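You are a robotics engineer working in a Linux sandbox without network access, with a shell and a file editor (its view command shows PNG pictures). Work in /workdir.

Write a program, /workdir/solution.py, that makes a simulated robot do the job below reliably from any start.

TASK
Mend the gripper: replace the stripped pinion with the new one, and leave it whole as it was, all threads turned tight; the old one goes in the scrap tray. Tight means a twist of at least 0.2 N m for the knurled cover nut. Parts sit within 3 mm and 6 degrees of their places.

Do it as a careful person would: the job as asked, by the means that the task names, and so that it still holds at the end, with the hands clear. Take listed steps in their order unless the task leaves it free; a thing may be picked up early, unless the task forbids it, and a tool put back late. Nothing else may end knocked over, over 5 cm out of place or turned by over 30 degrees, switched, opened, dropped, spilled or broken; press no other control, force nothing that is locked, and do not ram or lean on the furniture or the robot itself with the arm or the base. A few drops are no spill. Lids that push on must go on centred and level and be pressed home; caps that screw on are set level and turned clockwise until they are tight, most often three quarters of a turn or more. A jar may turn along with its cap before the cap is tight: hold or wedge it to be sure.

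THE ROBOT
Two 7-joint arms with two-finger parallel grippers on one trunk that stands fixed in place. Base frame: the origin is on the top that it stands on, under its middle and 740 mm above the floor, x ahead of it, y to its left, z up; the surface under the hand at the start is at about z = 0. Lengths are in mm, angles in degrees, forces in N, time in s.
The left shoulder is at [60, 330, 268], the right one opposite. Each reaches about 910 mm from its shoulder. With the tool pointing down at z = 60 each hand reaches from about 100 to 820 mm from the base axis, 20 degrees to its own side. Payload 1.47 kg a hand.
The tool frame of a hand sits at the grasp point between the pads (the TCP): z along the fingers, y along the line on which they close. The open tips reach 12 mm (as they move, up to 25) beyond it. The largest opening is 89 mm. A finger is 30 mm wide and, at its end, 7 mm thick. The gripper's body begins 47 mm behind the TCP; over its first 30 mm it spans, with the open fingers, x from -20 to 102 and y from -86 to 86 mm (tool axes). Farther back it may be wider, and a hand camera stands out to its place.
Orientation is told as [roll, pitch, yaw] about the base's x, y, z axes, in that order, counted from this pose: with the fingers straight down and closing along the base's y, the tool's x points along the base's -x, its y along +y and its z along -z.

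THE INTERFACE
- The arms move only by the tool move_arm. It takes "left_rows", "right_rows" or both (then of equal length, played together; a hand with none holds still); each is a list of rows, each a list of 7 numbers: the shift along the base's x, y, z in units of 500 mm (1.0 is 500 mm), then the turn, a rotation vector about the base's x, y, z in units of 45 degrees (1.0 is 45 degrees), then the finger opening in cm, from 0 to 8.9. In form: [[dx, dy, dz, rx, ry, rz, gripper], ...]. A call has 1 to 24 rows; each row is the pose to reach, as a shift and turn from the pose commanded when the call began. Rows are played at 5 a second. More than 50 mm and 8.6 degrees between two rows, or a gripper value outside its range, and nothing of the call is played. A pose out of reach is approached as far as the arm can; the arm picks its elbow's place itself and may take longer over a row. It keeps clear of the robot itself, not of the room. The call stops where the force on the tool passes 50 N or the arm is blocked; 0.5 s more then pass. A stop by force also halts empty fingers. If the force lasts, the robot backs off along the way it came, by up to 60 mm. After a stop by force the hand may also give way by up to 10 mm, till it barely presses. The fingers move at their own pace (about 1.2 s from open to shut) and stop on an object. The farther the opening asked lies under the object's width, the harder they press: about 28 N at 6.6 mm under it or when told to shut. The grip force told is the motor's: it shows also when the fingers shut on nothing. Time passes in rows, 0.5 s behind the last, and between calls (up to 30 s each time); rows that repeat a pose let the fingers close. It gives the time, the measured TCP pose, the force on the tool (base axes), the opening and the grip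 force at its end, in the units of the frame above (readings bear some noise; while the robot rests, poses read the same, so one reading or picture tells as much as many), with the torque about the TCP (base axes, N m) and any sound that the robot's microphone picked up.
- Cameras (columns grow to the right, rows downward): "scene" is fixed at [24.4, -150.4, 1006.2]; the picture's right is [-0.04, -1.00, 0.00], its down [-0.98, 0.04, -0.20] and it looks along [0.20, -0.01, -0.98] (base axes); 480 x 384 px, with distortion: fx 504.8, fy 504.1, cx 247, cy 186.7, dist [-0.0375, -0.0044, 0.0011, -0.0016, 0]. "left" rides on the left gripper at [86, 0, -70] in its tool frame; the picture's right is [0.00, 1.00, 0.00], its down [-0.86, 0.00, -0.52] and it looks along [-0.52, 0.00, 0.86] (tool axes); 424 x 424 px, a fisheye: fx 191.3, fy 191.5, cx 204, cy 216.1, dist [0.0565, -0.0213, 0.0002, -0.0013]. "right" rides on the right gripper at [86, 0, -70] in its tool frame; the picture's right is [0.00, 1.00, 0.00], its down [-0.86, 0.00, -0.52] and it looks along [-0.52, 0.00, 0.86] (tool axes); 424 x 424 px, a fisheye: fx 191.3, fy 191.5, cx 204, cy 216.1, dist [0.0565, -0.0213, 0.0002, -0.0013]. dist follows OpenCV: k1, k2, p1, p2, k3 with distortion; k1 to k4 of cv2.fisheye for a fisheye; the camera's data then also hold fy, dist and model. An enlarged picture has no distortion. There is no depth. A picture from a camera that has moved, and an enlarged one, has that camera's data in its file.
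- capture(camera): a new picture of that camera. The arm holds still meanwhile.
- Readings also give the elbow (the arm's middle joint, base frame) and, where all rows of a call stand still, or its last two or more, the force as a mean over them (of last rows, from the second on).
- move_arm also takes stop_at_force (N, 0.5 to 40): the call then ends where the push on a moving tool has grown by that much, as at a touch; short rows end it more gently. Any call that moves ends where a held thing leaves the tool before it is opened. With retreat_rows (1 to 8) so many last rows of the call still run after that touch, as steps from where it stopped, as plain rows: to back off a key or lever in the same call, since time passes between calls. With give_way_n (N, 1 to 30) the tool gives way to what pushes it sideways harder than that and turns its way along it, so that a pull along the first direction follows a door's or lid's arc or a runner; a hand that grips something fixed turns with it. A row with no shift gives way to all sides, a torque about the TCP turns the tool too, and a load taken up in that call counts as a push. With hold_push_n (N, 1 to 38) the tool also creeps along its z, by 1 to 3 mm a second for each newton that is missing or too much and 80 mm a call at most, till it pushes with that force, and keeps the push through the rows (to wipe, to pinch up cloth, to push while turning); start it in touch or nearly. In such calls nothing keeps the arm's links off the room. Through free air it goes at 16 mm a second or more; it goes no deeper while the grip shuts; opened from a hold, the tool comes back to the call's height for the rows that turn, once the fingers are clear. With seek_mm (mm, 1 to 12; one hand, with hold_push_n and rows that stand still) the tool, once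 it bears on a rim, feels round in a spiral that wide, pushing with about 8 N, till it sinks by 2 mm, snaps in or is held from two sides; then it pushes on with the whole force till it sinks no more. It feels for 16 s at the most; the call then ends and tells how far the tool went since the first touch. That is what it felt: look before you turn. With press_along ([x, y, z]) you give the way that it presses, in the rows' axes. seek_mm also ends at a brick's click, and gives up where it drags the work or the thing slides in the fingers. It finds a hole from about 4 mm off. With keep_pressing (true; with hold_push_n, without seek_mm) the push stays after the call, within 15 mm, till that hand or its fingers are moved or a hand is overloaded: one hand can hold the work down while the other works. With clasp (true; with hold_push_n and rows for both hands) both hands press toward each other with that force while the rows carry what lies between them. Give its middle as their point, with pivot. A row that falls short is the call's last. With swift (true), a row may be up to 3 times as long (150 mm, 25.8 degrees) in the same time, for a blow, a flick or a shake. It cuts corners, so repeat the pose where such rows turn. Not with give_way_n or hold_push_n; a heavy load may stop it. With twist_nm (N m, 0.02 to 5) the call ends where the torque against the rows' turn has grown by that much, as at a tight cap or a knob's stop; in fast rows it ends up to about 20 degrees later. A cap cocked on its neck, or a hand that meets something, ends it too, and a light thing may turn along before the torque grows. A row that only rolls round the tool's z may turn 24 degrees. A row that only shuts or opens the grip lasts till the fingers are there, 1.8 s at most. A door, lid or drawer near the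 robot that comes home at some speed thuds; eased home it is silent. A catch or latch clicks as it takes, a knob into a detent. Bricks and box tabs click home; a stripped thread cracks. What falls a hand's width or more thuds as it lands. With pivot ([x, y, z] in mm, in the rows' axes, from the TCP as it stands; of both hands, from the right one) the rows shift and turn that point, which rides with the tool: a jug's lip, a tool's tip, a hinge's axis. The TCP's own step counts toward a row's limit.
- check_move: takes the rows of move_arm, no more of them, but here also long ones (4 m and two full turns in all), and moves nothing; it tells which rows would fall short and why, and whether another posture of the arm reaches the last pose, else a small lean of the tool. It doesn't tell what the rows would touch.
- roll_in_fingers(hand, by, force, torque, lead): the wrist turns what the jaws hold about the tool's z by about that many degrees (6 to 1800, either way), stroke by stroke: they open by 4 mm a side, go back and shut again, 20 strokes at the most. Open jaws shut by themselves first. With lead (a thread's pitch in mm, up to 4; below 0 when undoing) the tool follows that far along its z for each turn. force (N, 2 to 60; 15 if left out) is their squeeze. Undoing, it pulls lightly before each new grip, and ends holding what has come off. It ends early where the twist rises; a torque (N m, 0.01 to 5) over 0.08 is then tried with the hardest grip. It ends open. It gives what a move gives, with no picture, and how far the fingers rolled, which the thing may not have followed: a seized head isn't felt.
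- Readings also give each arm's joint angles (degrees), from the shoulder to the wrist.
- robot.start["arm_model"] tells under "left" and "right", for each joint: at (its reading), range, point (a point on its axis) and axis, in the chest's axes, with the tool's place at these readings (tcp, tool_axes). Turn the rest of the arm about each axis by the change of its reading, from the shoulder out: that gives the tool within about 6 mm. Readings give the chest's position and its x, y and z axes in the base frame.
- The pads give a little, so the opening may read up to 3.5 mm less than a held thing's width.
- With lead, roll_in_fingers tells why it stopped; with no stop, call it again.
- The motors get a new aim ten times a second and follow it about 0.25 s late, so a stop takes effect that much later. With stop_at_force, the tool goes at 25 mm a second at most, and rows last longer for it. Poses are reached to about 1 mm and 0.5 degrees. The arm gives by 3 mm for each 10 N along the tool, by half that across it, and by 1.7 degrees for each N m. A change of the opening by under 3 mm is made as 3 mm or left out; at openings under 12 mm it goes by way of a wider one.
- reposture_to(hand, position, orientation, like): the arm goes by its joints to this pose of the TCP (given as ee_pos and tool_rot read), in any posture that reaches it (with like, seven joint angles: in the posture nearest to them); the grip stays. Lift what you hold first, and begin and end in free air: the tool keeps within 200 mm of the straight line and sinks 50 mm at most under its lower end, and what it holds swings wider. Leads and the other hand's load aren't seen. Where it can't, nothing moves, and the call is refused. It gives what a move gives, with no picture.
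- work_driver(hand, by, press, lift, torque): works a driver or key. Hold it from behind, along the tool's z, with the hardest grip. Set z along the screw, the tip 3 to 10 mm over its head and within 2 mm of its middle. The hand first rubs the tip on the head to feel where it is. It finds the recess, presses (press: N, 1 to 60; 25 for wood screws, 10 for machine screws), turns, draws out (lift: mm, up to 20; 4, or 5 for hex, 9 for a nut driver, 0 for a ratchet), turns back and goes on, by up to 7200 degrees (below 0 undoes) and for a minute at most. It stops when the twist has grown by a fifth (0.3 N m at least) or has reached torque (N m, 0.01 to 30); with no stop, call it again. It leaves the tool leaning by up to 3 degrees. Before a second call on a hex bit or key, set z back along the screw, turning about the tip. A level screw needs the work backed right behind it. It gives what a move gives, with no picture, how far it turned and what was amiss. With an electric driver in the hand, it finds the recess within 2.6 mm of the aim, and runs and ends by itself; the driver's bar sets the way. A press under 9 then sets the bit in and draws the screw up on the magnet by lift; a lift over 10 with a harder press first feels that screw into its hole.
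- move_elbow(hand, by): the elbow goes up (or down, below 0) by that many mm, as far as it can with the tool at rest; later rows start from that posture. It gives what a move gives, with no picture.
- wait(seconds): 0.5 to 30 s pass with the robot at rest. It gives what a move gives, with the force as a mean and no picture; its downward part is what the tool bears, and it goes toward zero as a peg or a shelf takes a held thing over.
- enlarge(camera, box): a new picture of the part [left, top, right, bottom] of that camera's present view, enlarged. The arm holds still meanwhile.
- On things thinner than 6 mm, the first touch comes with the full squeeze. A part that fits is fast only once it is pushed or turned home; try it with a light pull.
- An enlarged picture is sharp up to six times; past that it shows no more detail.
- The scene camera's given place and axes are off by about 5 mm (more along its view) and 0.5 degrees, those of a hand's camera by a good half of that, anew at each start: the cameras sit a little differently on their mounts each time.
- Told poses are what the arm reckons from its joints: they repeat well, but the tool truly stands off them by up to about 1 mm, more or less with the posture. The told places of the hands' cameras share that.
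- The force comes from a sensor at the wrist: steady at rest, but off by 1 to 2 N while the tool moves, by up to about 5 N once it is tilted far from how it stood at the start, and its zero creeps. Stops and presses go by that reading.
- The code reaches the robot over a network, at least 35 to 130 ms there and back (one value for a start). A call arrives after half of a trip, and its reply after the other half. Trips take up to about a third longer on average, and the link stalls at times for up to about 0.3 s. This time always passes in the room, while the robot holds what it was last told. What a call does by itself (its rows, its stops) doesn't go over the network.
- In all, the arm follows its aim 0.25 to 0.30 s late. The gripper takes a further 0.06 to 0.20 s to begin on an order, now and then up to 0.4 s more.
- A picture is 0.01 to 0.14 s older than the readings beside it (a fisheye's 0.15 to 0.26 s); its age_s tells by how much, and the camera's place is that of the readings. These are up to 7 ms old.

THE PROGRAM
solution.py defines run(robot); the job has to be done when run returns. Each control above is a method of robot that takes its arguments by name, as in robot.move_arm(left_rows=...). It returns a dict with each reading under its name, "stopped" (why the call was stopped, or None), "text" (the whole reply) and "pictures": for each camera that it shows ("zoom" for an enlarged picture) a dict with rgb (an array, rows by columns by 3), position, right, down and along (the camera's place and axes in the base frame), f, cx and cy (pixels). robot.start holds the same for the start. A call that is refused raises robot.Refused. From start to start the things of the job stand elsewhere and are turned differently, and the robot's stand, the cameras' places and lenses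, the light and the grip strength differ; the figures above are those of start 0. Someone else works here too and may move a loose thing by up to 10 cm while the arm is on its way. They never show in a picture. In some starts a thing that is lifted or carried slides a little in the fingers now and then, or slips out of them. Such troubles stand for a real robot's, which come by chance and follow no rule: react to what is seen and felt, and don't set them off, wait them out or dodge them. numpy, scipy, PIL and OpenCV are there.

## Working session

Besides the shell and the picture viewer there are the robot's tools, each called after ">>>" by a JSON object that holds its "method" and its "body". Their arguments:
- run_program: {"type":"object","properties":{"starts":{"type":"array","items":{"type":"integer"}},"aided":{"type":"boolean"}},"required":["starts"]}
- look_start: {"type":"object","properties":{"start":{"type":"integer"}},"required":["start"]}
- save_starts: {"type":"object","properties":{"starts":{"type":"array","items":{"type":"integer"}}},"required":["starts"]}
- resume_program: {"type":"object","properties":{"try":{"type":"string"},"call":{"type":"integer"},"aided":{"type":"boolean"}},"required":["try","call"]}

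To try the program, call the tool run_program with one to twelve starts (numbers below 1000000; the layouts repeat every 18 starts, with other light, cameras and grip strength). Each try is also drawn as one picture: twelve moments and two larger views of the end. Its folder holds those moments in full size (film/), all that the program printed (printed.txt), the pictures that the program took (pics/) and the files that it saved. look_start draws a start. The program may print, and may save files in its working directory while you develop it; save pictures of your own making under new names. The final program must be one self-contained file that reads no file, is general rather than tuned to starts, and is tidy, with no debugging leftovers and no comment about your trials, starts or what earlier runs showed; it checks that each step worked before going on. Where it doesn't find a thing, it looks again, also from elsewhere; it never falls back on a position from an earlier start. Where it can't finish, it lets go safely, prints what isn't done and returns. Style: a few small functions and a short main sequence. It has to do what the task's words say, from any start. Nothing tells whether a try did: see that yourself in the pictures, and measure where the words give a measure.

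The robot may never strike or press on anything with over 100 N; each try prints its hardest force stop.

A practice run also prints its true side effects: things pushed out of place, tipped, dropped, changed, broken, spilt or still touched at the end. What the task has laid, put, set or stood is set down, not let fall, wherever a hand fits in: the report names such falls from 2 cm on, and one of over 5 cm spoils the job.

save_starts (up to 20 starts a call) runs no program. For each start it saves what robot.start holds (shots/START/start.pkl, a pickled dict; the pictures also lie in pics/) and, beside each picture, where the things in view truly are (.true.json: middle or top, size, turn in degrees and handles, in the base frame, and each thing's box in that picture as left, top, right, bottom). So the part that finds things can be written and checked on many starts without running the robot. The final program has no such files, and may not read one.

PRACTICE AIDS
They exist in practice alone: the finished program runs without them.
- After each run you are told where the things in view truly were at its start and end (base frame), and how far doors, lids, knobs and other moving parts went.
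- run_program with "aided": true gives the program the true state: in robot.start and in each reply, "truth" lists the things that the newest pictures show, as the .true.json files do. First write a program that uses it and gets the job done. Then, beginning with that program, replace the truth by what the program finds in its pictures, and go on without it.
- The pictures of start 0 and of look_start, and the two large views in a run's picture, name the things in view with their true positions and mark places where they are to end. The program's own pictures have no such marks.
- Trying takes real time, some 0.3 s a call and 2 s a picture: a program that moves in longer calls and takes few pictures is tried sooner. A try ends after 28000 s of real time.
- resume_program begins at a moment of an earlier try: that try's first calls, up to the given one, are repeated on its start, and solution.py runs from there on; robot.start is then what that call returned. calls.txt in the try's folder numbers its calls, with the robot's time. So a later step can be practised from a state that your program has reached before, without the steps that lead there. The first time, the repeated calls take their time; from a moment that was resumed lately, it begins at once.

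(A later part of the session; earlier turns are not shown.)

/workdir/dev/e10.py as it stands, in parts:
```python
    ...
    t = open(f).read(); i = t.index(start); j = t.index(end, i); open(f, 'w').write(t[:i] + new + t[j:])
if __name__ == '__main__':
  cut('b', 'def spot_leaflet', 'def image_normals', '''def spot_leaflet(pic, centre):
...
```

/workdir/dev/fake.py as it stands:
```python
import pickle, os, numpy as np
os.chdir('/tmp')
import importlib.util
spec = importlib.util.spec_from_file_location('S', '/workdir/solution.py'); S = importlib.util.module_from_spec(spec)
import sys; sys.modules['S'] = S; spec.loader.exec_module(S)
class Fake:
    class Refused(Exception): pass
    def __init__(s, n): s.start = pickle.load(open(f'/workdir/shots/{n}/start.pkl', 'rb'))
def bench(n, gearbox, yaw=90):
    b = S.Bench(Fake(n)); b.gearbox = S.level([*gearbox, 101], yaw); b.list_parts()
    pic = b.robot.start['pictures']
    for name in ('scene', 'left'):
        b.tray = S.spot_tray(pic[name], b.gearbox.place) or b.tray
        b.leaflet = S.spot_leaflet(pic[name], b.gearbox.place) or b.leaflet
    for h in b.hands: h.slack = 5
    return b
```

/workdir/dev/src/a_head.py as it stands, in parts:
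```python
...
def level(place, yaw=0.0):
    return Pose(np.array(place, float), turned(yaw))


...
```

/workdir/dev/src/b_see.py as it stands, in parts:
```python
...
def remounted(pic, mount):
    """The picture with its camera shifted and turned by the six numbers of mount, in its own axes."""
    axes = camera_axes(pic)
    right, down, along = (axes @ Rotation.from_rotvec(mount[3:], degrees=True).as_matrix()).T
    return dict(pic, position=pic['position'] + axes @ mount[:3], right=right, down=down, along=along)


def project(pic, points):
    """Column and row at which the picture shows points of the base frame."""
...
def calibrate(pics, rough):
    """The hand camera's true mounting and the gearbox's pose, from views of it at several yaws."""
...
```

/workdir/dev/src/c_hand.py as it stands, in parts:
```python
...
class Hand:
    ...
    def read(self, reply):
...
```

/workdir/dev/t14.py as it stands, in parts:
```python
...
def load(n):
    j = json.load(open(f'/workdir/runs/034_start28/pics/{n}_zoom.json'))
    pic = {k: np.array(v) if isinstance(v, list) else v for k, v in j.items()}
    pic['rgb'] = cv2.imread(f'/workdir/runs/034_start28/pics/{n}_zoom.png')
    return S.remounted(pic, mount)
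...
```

>>> {"method": "run_program", "body": {"starts": [144,145,146,147,148,149,150,154,157,158,160,161]}}

```text
start 144: the program ran to its end; ended at 1424 s after 1096 calls; force stops 0; side effects: none; picture: runs/040_start144/film.png
truly, at the start (base frame, mm): gripper jaw middle [298.0, -152.0, 105.0], turned -90.0 degrees; gripper jaw middle [312.0, -208.0, 105.0], turned 90.0 degrees; new pinion middle [329.0, -365.0, 13.0], turned 102.0 degrees; gear cover middle [305.0, -180.0, 91.0], turned -90.0 degrees; knurled cover nut middle [258.0, -180.0, 93.0], turned -90.0 degrees; knurled cover nut middle [352.0, -180.0, 93.0], turned -90.0 degrees; stripped pinion middle [305.0, -180.0, 83.0], turned -90.0 degrees; scrap top [227.0, -1.0, 4.0], turned -79.0 degrees; leaflet middle [520.0, -124.0, 133.0], turned -90.0 degrees; scrap tray middle [227.0, -1.0, 14.0], turned -79.0 degrees
truly, at the end (base frame, mm): gripper jaw middle [297.0, -154.0, 105.0], turned -90.0 degrees; gripper jaw middle [313.0, -206.0, 105.0], turned 90.0 degrees; gear cover middle [305.0, -180.0, 91.0], turned -90.0 degrees; knurled cover nut middle [258.0, -180.0, 93.0], turned 144.0 degrees; knurled cover nut middle [352.0, -180.0, 93.0], turned 157.0 degrees; stripped pinion middle [229.0, -2.0, 17.0], turned -104.0 degrees; scrap top [227.0, -1.0, 4.0], turned -79.0 degrees
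the nut slipped out of the fingers
the nut slipped out of the fingers

start 145: the program ran to its end; ended at 889 s after 669 calls; force stops 0; side effects: none; picture: runs/040_start145/film.png
truly, at the start (base frame, mm): gripper jaw middle [298.0, 48.0, 105.0], turned -90.0 degrees; gripper jaw middle [312.0, -8.0, 105.0], turned 90.0 degrees; new pinion middle [428.0, -300.0, 13.0], turned 108.0 degrees; gear cover middle [305.0, 20.0, 91.0], turned -90.0 degrees; knurled cover nut middle [258.0, 20.0, 93.0], turned -90.0 degrees; knurled cover nut middle [352.0, 20.0, 93.0], turned -90.0 degrees; stripped pinion middle [305.0, 20.0, 83.0], turned -90.0 degrees; scrap top [232.0, 322.0, 4.0], turned -111.0 degrees; leaflet middle [554.0, -18.0, 133.0], turned -80.0 degrees; scrap tray middle [232.0, 322.0, 14.0], turned -111.0 degrees
truly, at the end (base frame, mm): gripper jaw middle [298.0, 48.0, 105.0], turned -90.0 degrees; gripper jaw middle [312.0, -8.0, 105.0], turned 90.0 degrees; new pinion middle [305.0, 20.0, 83.0], turned 90.0 degrees; gear cover middle [305.0, 20.0, 91.0], turned -90.0 degrees; knurled cover nut middle [258.0, 20.0, 93.0], turned 158.0 degrees; knurled cover nut middle [352.0, 20.0, 93.0], turned 145.0 degrees; stripped pinion middle [243.0, 354.0, 17.0], turned 0.0 degrees; scrap top [232.0, 322.0, 4.0], turned -111.0 degrees

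start 146: the program ran to its end; ended at 879 s after 654 calls; force stops 0; side effects: none; picture: runs/040_start146/film.png
truly, at the start (base frame, mm): gripper jaw middle [298.0, -52.0, 105.0], turned -90.0 degrees; gripper jaw middle [312.0, -108.0, 105.0], turned 90.0 degrees; new pinion middle [189.0, -214.0, 13.0], turned 69.0 degrees; gear cover middle [305.0, -80.0, 91.0], turned -90.0 degrees; knurled cover nut middle [258.0, -80.0, 93.0], turned -90.0 degrees; knurled cover nut middle [352.0, -80.0, 93.0], turned -90.0 degrees; stripped pinion middle [305.0, -80.0, 83.0], turned -90.0 degrees; scrap top [228.0, 182.0, 4.0], turned -69.0 degrees; leaflet middle [559.0, -22.0, 133.0], turned -87.0 degrees; scrap tray middle [228.0, 182.0, 14.0], turned -69.0 degrees
truly, at the end (base frame, mm): gripper jaw middle [298.0, -52.0, 105.0], turned -90.0 degrees; gripper jaw middle [312.0, -107.0, 105.0], turned 90.0 degrees; new pinion middle [305.0, -80.0, 83.0], turned 70.0 degrees; gear cover middle [306.0, -79.0, 91.0], turned -90.0 degrees; knurled cover nut middle [258.0, -80.0, 93.0], turned 166.0 degrees; knurled cover nut middle [352.0, -80.0, 93.0], turned 172.0 degrees; stripped pinion middle [227.0, 178.0, 17.0], turned -44.0 degrees; scrap top [228.0, 182.0, 4.0], turned -69.0 degrees

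start 147: the program ran to its end; ended at 856 s after 606 calls; force stops 0; side effects: none; picture: runs/040_start147/film.png
truly, at the start (base frame, mm): gripper jaw middle [348.0, -102.0, 105.0], turned -90.0 degrees; gripper jaw middle [362.0, -158.0, 105.0], turned 90.0 degrees; new pinion middle [171.0, -173.0, 13.0], turned 30.0 degrees; gear cover middle [355.0, -130.0, 91.0], turned -90.0 degrees; knurled cover nut middle [308.0, -130.0, 93.0], turned -90.0 degrees; knurled cover nut middle [402.0, -130.0, 93.0], turned -90.0 degrees; stripped pinion middle [355.0, -130.0, 83.0], turned -90.0 degrees; scrap top [521.0, 120.0, 4.0], turned -101.0 degrees; leaflet middle [586.0, -210.0, 133.0], turned -103.0 degrees; scrap tray middle [521.0, 120.0, 14.0], turned -101.0 degrees
truly, at the end (base frame, mm): gripper jaw middle [348.0, -102.0, 105.0], turned -90.0 degrees; gripper jaw middle [362.0, -158.0, 105.0], turned 90.0 degrees; new pinion middle [355.0, -130.0, 83.0], turned 23.0 degrees; gear cover middle [355.0, -130.0, 91.0], turned -90.0 degrees; knurled cover nut middle [308.0, -130.0, 93.0], turned -25.0 degrees; knurled cover nut middle [402.0, -130.0, 93.0], turned 136.0 degrees; stripped pinion middle [521.0, 119.0, 17.0], turned -3.0 degrees; scrap top [521.0, 120.0, 4.0], turned -101.0 degrees

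start 148: the program ran to its end; ended at 1225 s after 977 calls; force stops 0; side effects: none; picture: runs/040_start148/film.png
truly, at the start (base frame, mm): gripper jaw middle [198.0, -202.0, 105.0], turned -90.0 degrees; gripper jaw middle [212.0, -258.0, 105.0], turned 90.0 degrees; new pinion middle [404.0, -409.0, 13.0], turned -155.0 degrees; gear cover middle [205.0, -230.0, 91.0], turned -90.0 degrees; knurled cover nut middle [158.0, -230.0, 93.0], turned -90.0 degrees; knurled cover nut middle [252.0, -230.0, 93.0], turned -90.0 degrees; stripped pinion middle [205.0, -230.0, 83.0], turned -90.0 degrees; scrap top [136.0, -84.0, 4.0], turned -74.0 degrees; leaflet middle [480.0, -136.0, 133.0], turned -85.0 degrees; scrap tray middle [136.0, -84.0, 14.0], turned -74.0 degrees
truly, at the end (base frame, mm): gripper jaw middle [198.0, -202.0, 105.0], turned -90.0 degrees; gripper jaw middle [212.0, -258.0, 105.0], turned 90.0 degrees; new pinion middle [205.0, -230.0, 83.0], turned -91.0 degrees; gear cover middle [205.0, -231.0, 91.0], turned -90.0 degrees; knurled cover nut middle [158.0, -230.0, 93.0], turned -86.0 degrees; knurled cover nut middle [252.0, -230.0, 93.0], turned 85.0 degrees; stripped pinion middle [139.0, -88.0, 17.0], turned -133.0 degrees; scrap top [136.0, -84.0, 4.0], turned -74.0 degrees
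the nut slipped out of the fingers

start 149: the program ran to its end; ended at 788 s after 591 calls; force stops 0; side effects: none; picture: runs/040_start149/film.png
truly, at the start (base frame, mm): gripper jaw middle [248.0, -2.0, 105.0], turned -90.0 degrees; gripper jaw middle [262.0, -58.0, 105.0], turned 90.0 degrees; new pinion middle [112.0, -169.0, 13.0], turned -113.0 degrees; gear cover middle [255.0, -30.0, 91.0], turned -90.0 degrees; knurled cover nut middle [208.0, -30.0, 93.0], turned -90.0 degrees; knurled cover nut middle [302.0, -30.0, 93.0], turned -90.0 degrees; stripped pinion middle [255.0, -30.0, 83.0], turned -90.0 degrees; scrap top [204.0, 147.0, 4.0], turned 164.0 degrees; leaflet middle [495.0, -42.0, 133.0], turned -94.0 degrees; scrap tray middle [204.0, 147.0, 14.0], turned 164.0 degrees
truly, at the end (base frame, mm): gripper jaw middle [248.0, -2.0, 105.0], turned -90.0 degrees; gripper jaw middle [262.0, -58.0, 105.0], turned 90.0 degrees; new pinion middle [255.0, -30.0, 83.0], turned -157.0 degrees; gear cover middle [255.0, -30.0, 91.0], turned -90.0 degrees; knurled cover nut middle [208.0, -30.0, 93.0], turned 165.0 degrees; knurled cover nut middle [302.0, -30.0, 93.0], turned 159.0 degrees; stripped pinion middle [203.0, 139.0, 17.0], turned -120.0 degrees; scrap top [204.0, 147.0, 4.0], turned 164.0 degrees

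start 150: the program ran to its end; ended at 1142 s after 928 calls; force stops 0; side effects: none; picture: runs/040_start150/film.png
truly, at the start (base frame, mm): gripper jaw middle [198.0, -152.0, 105.0], turned -90.0 degrees; gripper jaw middle [212.0, -208.0, 105.0], turned 90.0 degrees; new pinion middle [142.0, -54.0, 13.0], turned -109.0 degrees; gear cover middle [205.0, -180.0, 91.0], turned -90.0 degrees; knurled cover nut middle [158.0, -180.0, 93.0], turned -90.0 degrees; knurled cover nut middle [252.0, -180.0, 93.0], turned -90.0 degrees; stripped pinion middle [205.0, -180.0, 83.0], turned -90.0 degrees; scrap top [227.0, 104.0, 4.0], turned -90.0 degrees; leaflet middle [464.0, -242.0, 133.0], turned -91.0 degrees; scrap tray middle [227.0, 104.0, 14.0], turned -90.0 degrees
truly, at the end (base frame, mm): gripper jaw middle [198.0, -152.0, 105.0], turned -90.0 degrees; gripper jaw middle [213.0, -207.0, 105.0], turned 90.0 degrees; new pinion middle [205.0, -180.0, 83.0], turned -156.0 degrees; gear cover middle [206.0, -180.0, 91.0], turned -90.0 degrees; knurled cover nut middle [158.0, -180.0, 93.0], turned -79.0 degrees; knurled cover nut middle [252.0, -180.0, 93.0], turned -105.0 degrees; stripped pinion middle [227.0, 93.0, 17.0], turned -61.0 degrees; scrap top [227.0, 104.0, 4.0], turned -90.0 degrees
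the nut slipped out of the fingers
the nut slipped out of the fingers
the nut slipped out of the fingers
the cover slipped out of the fingers

start 154: the program ran to its end; ended at 789 s after 589 calls; force stops 0; side effects: none; picture: runs/040_start154/film.png
truly, at the start (base frame, mm): gripper jaw middle [283.0, -74.0, 105.0], turned -45.0 degrees; gripper jaw middle [333.0, -103.0, 105.0], turned 135.0 degrees; new pinion middle [289.0, -204.0, 13.0], turned -40.0 degrees; gear cover middle [308.0, -88.0, 91.0], turned -45.0 degrees; knurled cover nut middle [274.0, -122.0, 93.0], turned -45.0 degrees; knurled cover nut middle [341.0, -55.0, 93.0], turned -45.0 degrees; stripped pinion middle [308.0, -88.0, 83.0], turned -45.0 degrees; scrap top [174.0, 135.0, 4.0], turned -22.0 degrees; leaflet middle [552.0, 27.0, 133.0], turned -40.0 degrees
truly, at the end (base frame, mm): gripper jaw middle [283.0, -74.0, 105.0], turned -45.0 degrees; gripper jaw middle [333.0, -103.0, 105.0], turned 135.0 degrees; new pinion middle [308.0, -89.0, 83.0], turned 23.0 degrees; gear cover middle [308.0, -89.0, 91.0], turned -45.0 degrees; knurled cover nut middle [274.0, -122.0, 93.0], turned 52.0 degrees; knurled cover nut middle [341.0, -55.0, 93.0], turned 57.0 degrees; stripped pinion middle [175.0, 135.0, 17.0], turned -60.0 degrees; scrap top [174.0, 135.0, 4.0], turned -22.0 degrees; leaflet middle [552.0, 27.0, 133.0], turned -40.0 degrees; scrap tray middle [174.0, 135.0, 14.0], turned -22.0 degrees

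start 157: the program ran to its end; ended at 913 s after 693 calls; force stops 0; side effects: none; picture: runs/040_start157/film.png
truly, at the start (base frame, mm): gripper jaw middle [283.0, -74.0, 105.0], turned -45.0 degrees; gripper jaw middle [333.0, -103.0, 105.0], turned 135.0 degrees; new pinion middle [470.0, -236.0, 13.0], turned 134.0 degrees; gear cover middle [308.0, -88.0, 91.0], turned -45.0 degrees; knurled cover nut middle [274.0, -122.0, 93.0], turned -45.0 degrees; knurled cover nut middle [341.0, -55.0, 93.0], turned -45.0 degrees; stripped pinion middle [308.0, -88.0, 83.0], turned -45.0 degrees; scrap top [155.0, 110.0, 4.0], turned -49.0 degrees; leaflet middle [562.0, 15.0, 133.0], turned -54.0 degrees
truly, at the end (base frame, mm): gripper jaw middle [283.0, -74.0, 105.0], turned -45.0 degrees; gripper jaw middle [333.0, -103.0, 105.0], turned 135.0 degrees; new pinion middle [308.0, -89.0, 83.0], turned 112.0 degrees; gear cover middle [308.0, -89.0, 91.0], turned -45.0 degrees; knurled cover nut middle [274.0, -122.0, 93.0], turned -68.0 degrees; knurled cover nut middle [341.0, -55.0, 93.0], turned 42.0 degrees; stripped pinion middle [156.0, 108.0, 17.0], turned -69.0 degrees; scrap top [155.0, 110.0, 4.0], turned -49.0 degrees; leaflet middle [562.0, 15.0, 133.0], turned -54.0 degrees; scrap tray middle [155.0, 110.0, 14.0], turned -49.0 degrees

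start 158: the program ran to its end; ended at 997 s after 737 calls; force stops 0; side effects: none; picture: runs/040_start158/film.png
truly, at the start (base frame, mm): gripper jaw middle [248.0, -202.0, 105.0], turned -90.0 degrees; gripper jaw middle [262.0, -258.0, 105.0], turned 90.0 degrees; new pinion middle [129.0, -232.0, 13.0], turned 9.0 degrees; gear cover middle [255.0, -230.0, 91.0], turned -90.0 degrees; knurled cover nut middle [208.0, -230.0, 93.0], turned -90.0 degrees; knurled cover nut middle [302.0, -230.0, 93.0], turned -90.0 degrees; stripped pinion middle [255.0, -230.0, 83.0], turned -90.0 degrees; scrap top [343.0, 35.0, 4.0], turned -103.0 degrees; leaflet middle [485.0, -335.0, 133.0], turned -89.0 degrees; scrap tray middle [343.0, 35.0, 14.0], turned -103.0 degrees
truly, at the end (base frame, mm): gripper jaw middle [248.0, -202.0, 105.0], turned -90.0 degrees; gripper jaw middle [262.0, -258.0, 105.0], turned 90.0 degrees; new pinion middle [255.0, -230.0, 83.0], turned -135.0 degrees; gear cover middle [255.0, -230.0, 91.0], turned -90.0 degrees; knurled cover nut middle [208.0, -230.0, 93.0], turned -47.0 degrees; knurled cover nut middle [302.0, -230.0, 93.0], turned -12.0 degrees; stripped pinion middle [344.0, 33.0, 17.0], turned -45.0 degrees; scrap top [343.0, 35.0, 4.0], turned -103.0 degrees; scrap tray middle [343.0, 35.0, 14.0], turned -103.0 degrees

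start 160: the program ran to its end; ended at 926 s after 675 calls; force stops 0; side effects: none; picture: runs/040_start160/film.png
truly, at the start (base frame, mm): gripper jaw middle [248.0, -2.0, 105.0], turned -90.0 degrees; gripper jaw middle [262.0, -58.0, 105.0], turned 90.0 degrees; new pinion middle [286.0, -144.0, 13.0], turned -150.0 degrees; gear cover middle [255.0, -30.0, 91.0], turned -90.0 degrees; knurled cover nut middle [208.0, -30.0, 93.0], turned -90.0 degrees; knurled cover nut middle [302.0, -30.0, 93.0], turned -90.0 degrees; stripped pinion middle [255.0, -30.0, 83.0], turned -90.0 degrees; scrap top [175.0, 126.0, 4.0], turned -59.0 degrees; leaflet middle [504.0, -35.0, 133.0], turned -90.0 degrees
truly, at the end (base frame, mm): gripper jaw middle [248.0, -2.0, 105.0], turned -90.0 degrees; gripper jaw middle [263.0, -54.0, 105.0], turned 90.0 degrees; new pinion middle [255.0, -30.0, 83.0], turned -116.0 degrees; gear cover middle [256.0, -31.0, 91.0], turned -90.0 degrees; knurled cover nut middle [208.0, -30.0, 93.0], turned 115.0 degrees; knurled cover nut middle [302.0, -30.0, 93.0], turned 102.0 degrees; stripped pinion middle [174.0, 125.0, 17.0], turned -105.0 degrees; scrap top [175.0, 127.0, 4.0], turned -59.0 degrees

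start 161: the program ran to its end; ended at 771 s after 604 calls; force stops 0; side effects: none; picture: runs/040_start161/film.png
truly, at the start (base frame, mm): gripper jaw middle [248.0, -102.0, 105.0], turned -90.0 degrees; gripper jaw middle [262.0, -158.0, 105.0], turned 90.0 degrees; new pinion middle [116.0, -142.0, 13.0], turned -38.0 degrees; gear cover middle [255.0, -130.0, 91.0], turned -90.0 degrees; knurled cover nut middle [208.0, -130.0, 93.0], turned -90.0 degrees; knurled cover nut middle [302.0, -130.0, 93.0], turned -90.0 degrees; stripped pinion middle [255.0, -130.0, 83.0], turned -90.0 degrees; scrap top [355.0, -31.0, 4.0], turned 94.0 degrees; leaflet middle [530.0, -189.0, 133.0], turned -89.0 degrees; scrap tray middle [355.0, -31.0, 14.0], turned 94.0 degrees
truly, at the end (base frame, mm): gripper jaw middle [248.0, -102.0, 105.0], turned -90.0 degrees; gripper jaw middle [262.0, -158.0, 105.0], turned 90.0 degrees; new pinion middle [255.0, -130.0, 83.0], turned -45.0 degrees; gear cover middle [255.0, -131.0, 91.0], turned -90.0 degrees; knurled cover nut middle [208.0, -130.0, 93.0], turned 71.0 degrees; knurled cover nut middle [302.0, -130.0, 93.0], turned 164.0 degrees; stripped pinion middle [353.0, -30.0, 17.0], turned 45.0 degrees; scrap top [355.0, -31.0, 4.0], turned 94.0 degrees
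```

View /workdir/runs/040_start160/film.png

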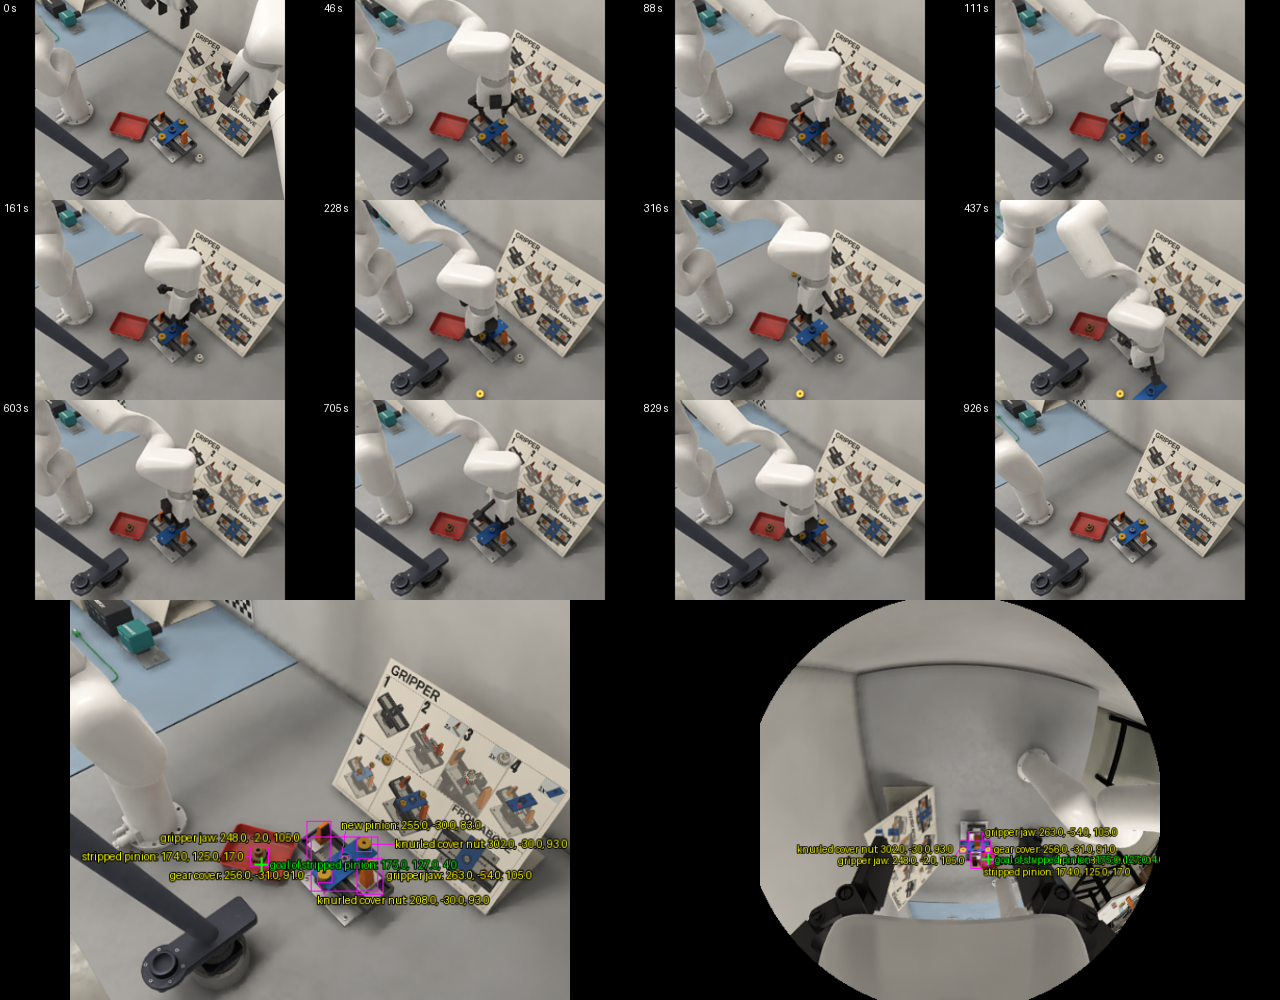

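```bash
cd /workdir/runs; ls 040_start160/pics | grep png | tr '\n' ' '; echo; grep -E "enlarge|capture" 040_start160/calls.txt | tr '\n' ';'; ls /workdir/*.png /workdir/dev/*.png
```

```text
000_left.png 000_right.png 000_scene.png 012_left.png 021_zoom.png 030_zoom.png 038_zoom.png 047_zoom.png 057_zoom.png 065_zoom.png 150_left.png 158_zoom.png 167_zoom.png 175_zoom.png 242_left.png 250_zoom.png 261_zoom.png 268_zoom.png 283_left.png 291_zoom.png 299_zoom.png 307_zoom.png 319_left.png 327_zoom.png 334_zoom.png 342_zoom.png 344_left.png 351_zoom.png 358_zoom.png 373_zoom.png 380_left.png 388_zoom.png 395_zoom.png 403_zoom.png 415_zoom.png 432_zoom.png 441_zoom.png 449_zoom.png 463_zoom.png 472_zoom.png 479_zoom.png 486_zoom.png 501_zoom.png 588_zoom.png 599_zoom.png 606_zoom.png 618_zoom.png 713_zoom.png 720_left.png 
10 15.0 s capture;18 24.3 s enlarge;26 33.0 s enlarge;33 40.5 s enlarge;41 49.1 s enlarge;49 62.7 s enlarge;56 70.8 s enlarge;127 177.2 s capture;134 186.0 s enlarge;142 196.0 s enlarge;149 204.1 s enlarge;210 295.9 s capture;217 304.9 s enlarge;227 316.2 s enlarge;234 324.0 s enlarge;248 342.6 s capture;255 352.0 s enlarge;263 361.9 s enlarge;270 369.8 s enlarge;282 387.4 s capture;289 396.7 s enlarge;296 405.5 s enlarge;303 413.8 s enlarge;305 415.2 s capture;312 424.0 s enlarge;319 432.1 s enlarge;333 451.5 s enlarge;340 459.9 s capture;347 467.6 s enlarge;354 476.4 s enlarge;361 484.6 s enlarge;373 501.8 s enlarge;389 524.0 s enlarge;398 534.8 s enlarge;405 542.7 s enlarge;419 560.9 s enlarge;427 572.0 s enlarge;434 580.6 s enlarge;441 588.6 s enlarge;455 607.1 s enlarge;539 726.8 s enlarge;549 742.5 s enlarge;556 750.4 s enlarge;568 767.4 s enlarge;660 902.5 s enlarge;667 910.4 s capture;/workdir/dev/m1.png
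/workdir/dev/m2.png
/workdir/dev/scenes0.png
/workdir/dev/scenes1.pngls: cannot access '/workdir/*.png': No such file or directory
```

```bash
cd /workdir/runs/040_start160/pics; python3 - <<'EOF'
import cv2, numpy as np
names = '291 299 307 327 334 342 351 358 373 388 395 403 415 432 441 449 463 472 479 486'.split()
tiles=[]
for n in names:
    im = cv2.imread(f'{n}_zoom.png'); im = cv2.resize(im,(300,300)); cv2.putText(im,n,(4,20),0,0.7,(0,255,255),2); tiles.append(im)
cv2.imwrite('/workdir/dev/m160.png', np.vstack([np.hstack(tiles[k:k+5]) for k in range(0,20,5)]))
EOF
sed -n '300,410p' ../calls.txt | tr '\n' ';'
```

```text
300 411.6 s check_move;301 412.5 s move_arm;302 413.6 s wait;303 413.8 s enlarge;304 415.0 s wait;305 415.2 s capture;306 416.1 s check_move;307 416.2 s check_move;308 421.7 s move_arm;309 421.9 s check_move;310 422.7 s move_arm;311 423.9 s wait;312 424.0 s enlarge;313 424.9 s check_move;314 425.0 s check_move;315 429.8 s move_arm;316 430.0 s check_move;317 430.9 s move_arm;318 432.0 s wait;319 432.1 s enlarge;320 433.1 s move_arm;321 435.3 s move_arm;322 436.8 s move_arm;323 439.1 s move_arm;324 441.1 s move_arm;325 441.8 s check_move;326 441.9 s check_move;327 447.4 s move_arm;328 447.5 s check_move;329 449.2 s move_arm;330 449.3 s check_move;331 450.2 s move_arm;332 451.3 s wait;333 451.5 s enlarge;334 452.1 s check_move;335 452.3 s check_move;336 457.6 s move_arm;337 457.7 s check_move;338 458.6 s move_arm;339 459.7 s wait;340 459.9 s capture;341 461.0 s move_arm;342 462.8 s move_arm;343 464.0 s wait;344 465.2 s move_arm;345 466.3 s move_arm;346 467.4 s wait;347 467.6 s enlarge;348 468.5 s check_move;349 468.7 s check_move;350 474.1 s move_arm;351 474.3 s check_move;352 475.1 s move_arm;353 476.3 s wait;354 476.4 s enlarge;355 477.4 s check_move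;356 477.5 s check_move;357 482.4 s move_arm;358 482.5 s check_move;359 483.4 s move_arm;360 484.5 s wait;361 484.6 s enlarge;362 485.6 s move_arm;363 487.9 s move_arm;364 489.2 s move_arm;365 491.4 s move_arm;366 493.5 s move_arm;367 494.1 s check_move;368 494.2 s check_move;369 499.5 s move_arm;370 499.6 s check_move;371 500.5 s move_arm;372 501.6 s wait;373 501.8 s enlarge;374 502.7 s move_arm;375 503.6 s move_arm;376 505.8 s move_arm;377 507.0 s wait;378 510.1 s move_arm;379 511.2 s wait;380 512.1 s move_arm;381 513.7 s move_arm;382 514.8 s wait;383 515.9 s move_arm;384 519.2 s move_arm;385 520.4 s wait;386 521.7 s move_arm;387 522.7 s move_arm;388 523.9 s wait;389 524.0 s enlarge;390 525.8 s move_arm;391 526.1 s check_move;392 526.2 s check_move;393 531.3 s move_arm;394 532.5 s reposture_to;395 532.6 s check_move;396 533.5 s move_arm;397 534.6 s wait;398 534.8 s enlarge;399 535.4 s check_move;400 535.5 s check_move;401 540.4 s move_arm;402 540.5 s check_move;403 541.4 s move_arm;404 542.5 s wait;405 542.7 s enlarge;406 543.8 s move_arm;407 546.0 s move_arm;408 547.3 s move_arm;409 549.6 s move_arm;410 551.4 s move_arm;
```

View /workdir/dev/m160.png

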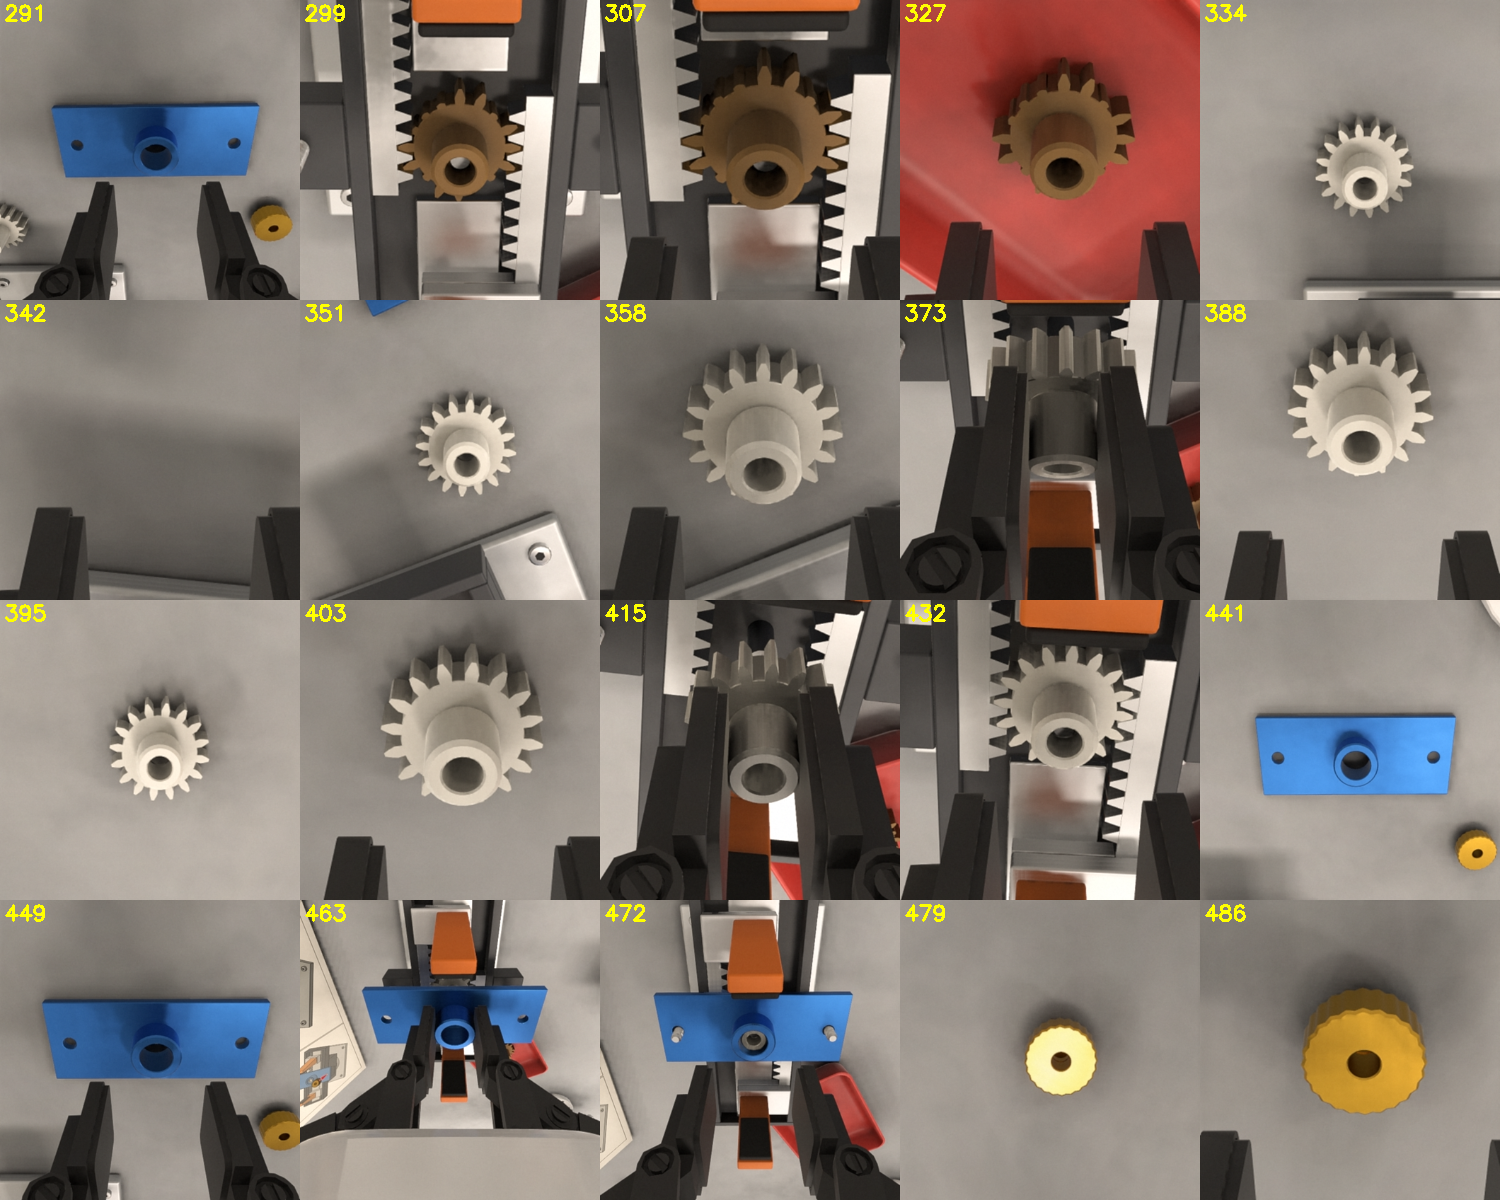

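```bash
cd /workdir/runs/040_start160/pics; python3 - <<'EOF'
import cv2, numpy as np, json, glob
tiles=[]
for n in '021 030 038 047'.split():
    im = cv2.imread(f'{n}_zoom.png'); print(im.shape); im = cv2.resize(im,(640,640), interpolation=cv2.INTER_CUBIC); tiles.append(im)
cv2.imwrite('/workdir/dev/m160b.png', np.vstack([np.hstack(tiles[k:k+2]) for k in (0,2)]))
print(open('021_zoom.json').read()[:600])
for t in json.load(open('/workdir/shots/7/pics/000_left.true.json')) if glob.glob('/workdir/shots/7/pics/000_left.true.json') else []:
    print(t)
EOF
ls /workdir/shots/7 /workdir/shots/7/pics; grep -h "^CAL" /workdir/runs/039_*/log.txt
```

```text
(424, 424, 3)
(424, 424, 3)
(424, 424, 3)
(424, 424, 3)
{"position": [168.1, -40.9, 309.9], "right": [-0.1495, 0.9888, -0.0007], "down": [0.846, 0.1282, 0.5176], "along": [0.5119, 0.0767, -0.8557], "f": 574.9, "cx": 213.7, "cy": 314.1, "age_s": 0.251}
time_s
things
/workdir/shots/7:
pics
start.pkl

/workdir/shots/7/pics:
000_left.json
000_left.png
000_left.true.json
000_right.json
000_right.png
000_right.true.json
000_scene.json
000_scene.png
000_scene.true.json
CAL [2.32 3.86 0.09 0.19 0.1  0.05] [304.51  19.41 101.  ] 89.96 tray [229.22 316.42  14.  ] leaflet [552.35 -26.35 119.14]
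CAL [-0.17 -0.21  1.61  0.18 -0.23 -0.18] [ 354.37 -130.09  101.  ] 90.18 tray [520.44 121.51  14.  ] leaflet [ 585.79 -211.15  119.14]
CAL [ 1.34 -1.37  4.34 -0.04  0.19  0.03] [ 204.65 -229.94  101.  ] 90.4 tray [131.73 -85.54  14.  ] leaflet [ 479.48 -134.46  119.14]
CAL [-1.28 -1.9  -2.14  0.16  0.32  0.19] [ 205.   -179.94  101.  ] 90.27 tray [230. 101.  14.] leaflet [ 469.28 -245.58  119.14]
CAL [-1.61  0.39  2.52  0.02 -0.12 -0.06] [255.23 -29.76 101.  ] 90.07 tray [297.35 116.36  14.  ] leaflet [518.35  57.47 119.14]
CAL [-4.03  1.13 -3.95  0.22  0.19  0.23] [255.3  -30.23 101.  ] 90.01 tray [217.76 142.1   14.  ] leaflet [ 458.84 -168.1   119.14]
CAL [ 0.09 -0.75  4.84 -0.14 -0.02 -0.03] [254.84 -29.66 101.  ] -89.55 tray [278.83 157.17  14.  ] leaflet [518.33   9.03 119.14]
CAL [-0.1   3.91 -1.97  0.27 -0.13 -0.05] [307.97 -87.84 101.  ] -44.48 tray [173.28 132.71  14.  ] leaflet [552.82  26.71 119.14]
CAL [-0.41  2.72 -0.59  0.05 -0.05 -0.07] [255.   -29.79 101.  ] -90.0 tray [238.44 219.92  14.  ] leaflet [535.09 -14.04 119.14]
CAL [-3.36  0.44  0.75 -0.39 -0.14 -0.  ] [255.09 -30.49 101.  ] 89.76 tray [281.84 187.54  14.  ] leaflet [537.22 -43.87 119.14]
CAL [-1.15  1.37  2.42 -0.12  0.27  0.15] [ 256.04 -229.22  101.  ] 90.55 tray [337.88  35.47  14.  ] leaflet [ 483.31 -334.48  119.14]
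CAL [-0.36 -3.69  2.8  -0.09  0.19 -0.12] [255.47 -29.65 101.  ] 90.52 tray [255.8 228.1  14. ] leaflet [491.73 -51.46 119.14]
```

View /workdir/dev/m160b.png

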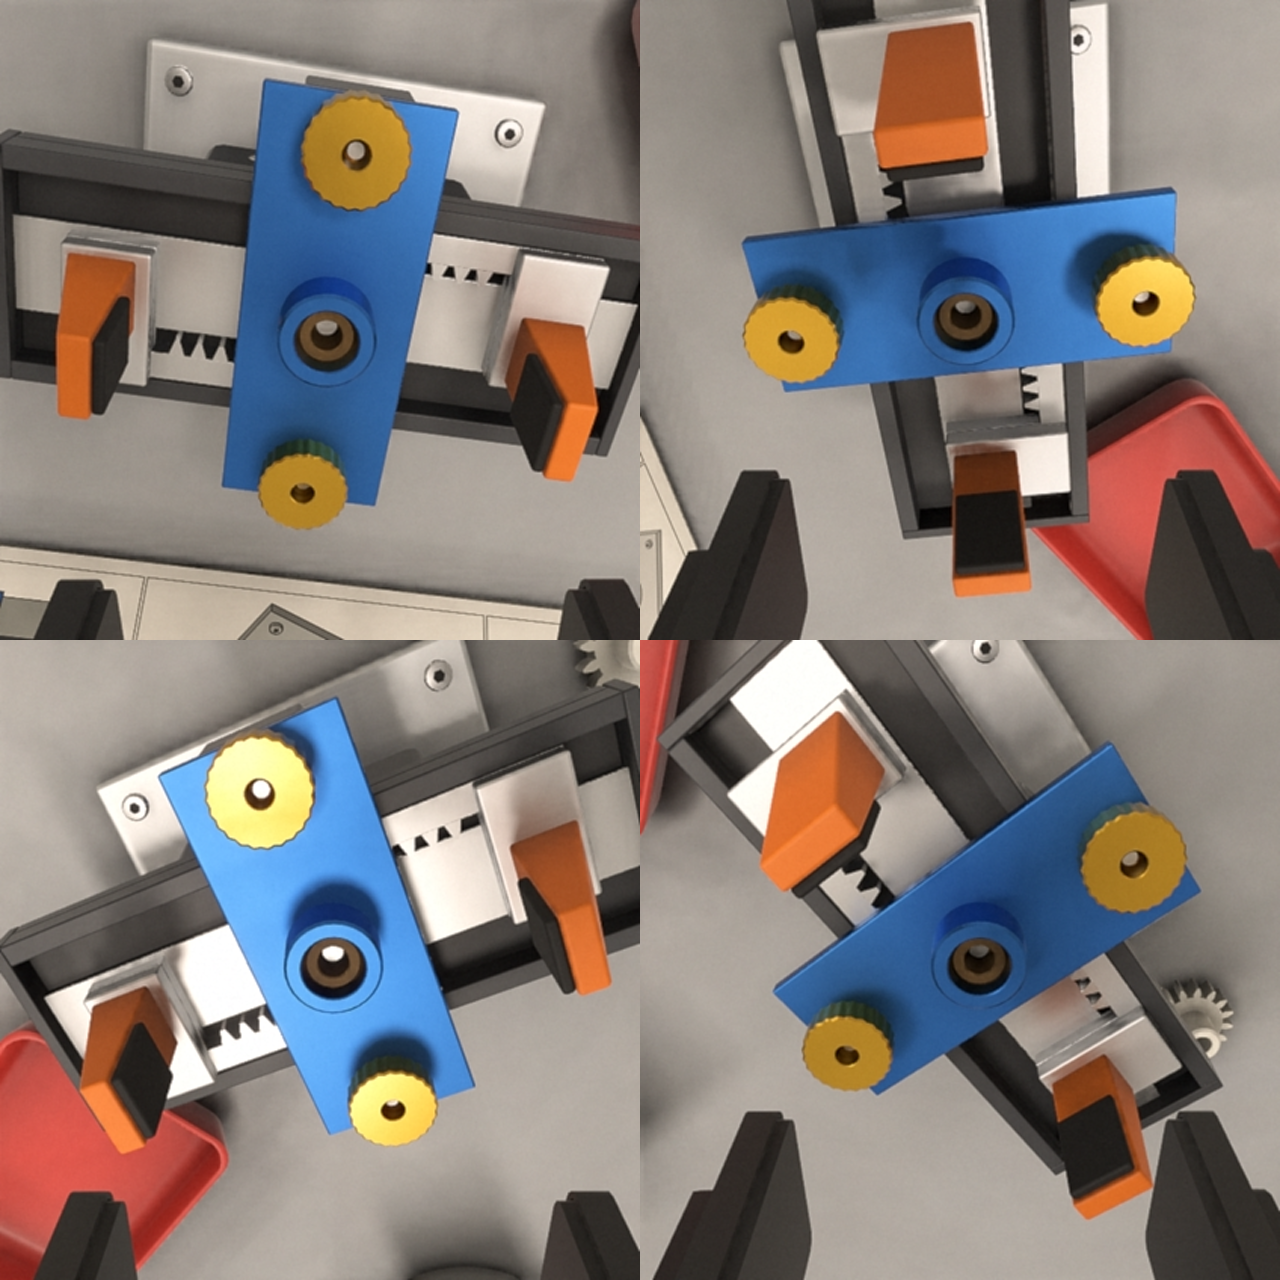

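```bash
cd /workdir/dev; python3 - <<'EOF'
import json
print([t for t in json.load(open('/workdir/shots/7/pics/000_left.true.json'))['things'] if 'jaw' in t['name']])
EOF
cat > t21.py <<'EOF'
from fake import *
import cv2, json
np.set_printoptions(precision=2, suppress=True, linewidth=200)
def load(path):
    d = json.load(open(path + '.json')); d = {k: np.array(v) if isinstance(v, list) else v for k, v in d.items()}
    d['rgb'] = cv2.imread(path + '.png')[:, :, ::-1].copy(); return d
def calibrated(run, rough):
    import glob
    names = sorted(glob.glob(f'/workdir/runs/{run}/pics/*_zoom.png'))[:4]
    pics = [load(n[:-4]) for n in names]
    mount, gb = S.calibrate(pics, rough)
    return [S.remounted(p, mount) for p in pics], gb, mount
if __name__ == '__main__':
    pics, gb, mount = calibrated('040_start160', S.level([255, -30, 101], 90))
    print(gb.place, gb.yaw, mount)
    tiles = []
    for pic in pics:
        row = []
        for s in (1, -1):
            c = S.project(pic, gb([s * 60, 0, 15])); h = 65
            x0, y0 = int(c[0] - h), int(c[1] - h)
            M = np.float32([[3, 0, -3 * x0], [0, 3, -3 * y0]])
            im = cv2.warpAffine(pic['rgb'][:, :, ::-1].copy(), M, (390, 390), flags=cv2.INTER_CUBIC)
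            cv2.putText(im, f'{x0},{y0}', (3, 14), 0, 0.5, (0, 255, 0), 1)
            row.append(im)
        tiles.append(np.vstack(row))
    cv2.imwrite('/workdir/dev/m160c.png', np.hstack(tiles))
EOF
python3 t21.py
```

```text
[{'name': 'gripper jaw', 'centre': [248.0, -2.0, 105.0], 'size': [88.0, 38.0, 70.0], 'yaw': -90.0, 'tilt': 0, 'foot_top_z': [70.0, 140.0], 'box': [140, 80, 170, 102]}, {'name': 'gripper jaw', 'centre': [262.0, -58.0, 105.0], 'size': [88.0, 38.0, 70.0], 'yaw': 90.0, 'tilt': 0, 'foot_top_z': [70.0, 140.0], 'box': [86, 90, 125, 118]}]
[255.1  -29.53 101.  ] 90.20044086711542 [-2.52  0.81 -2.14 -0.21 -0.02  0.03]
```

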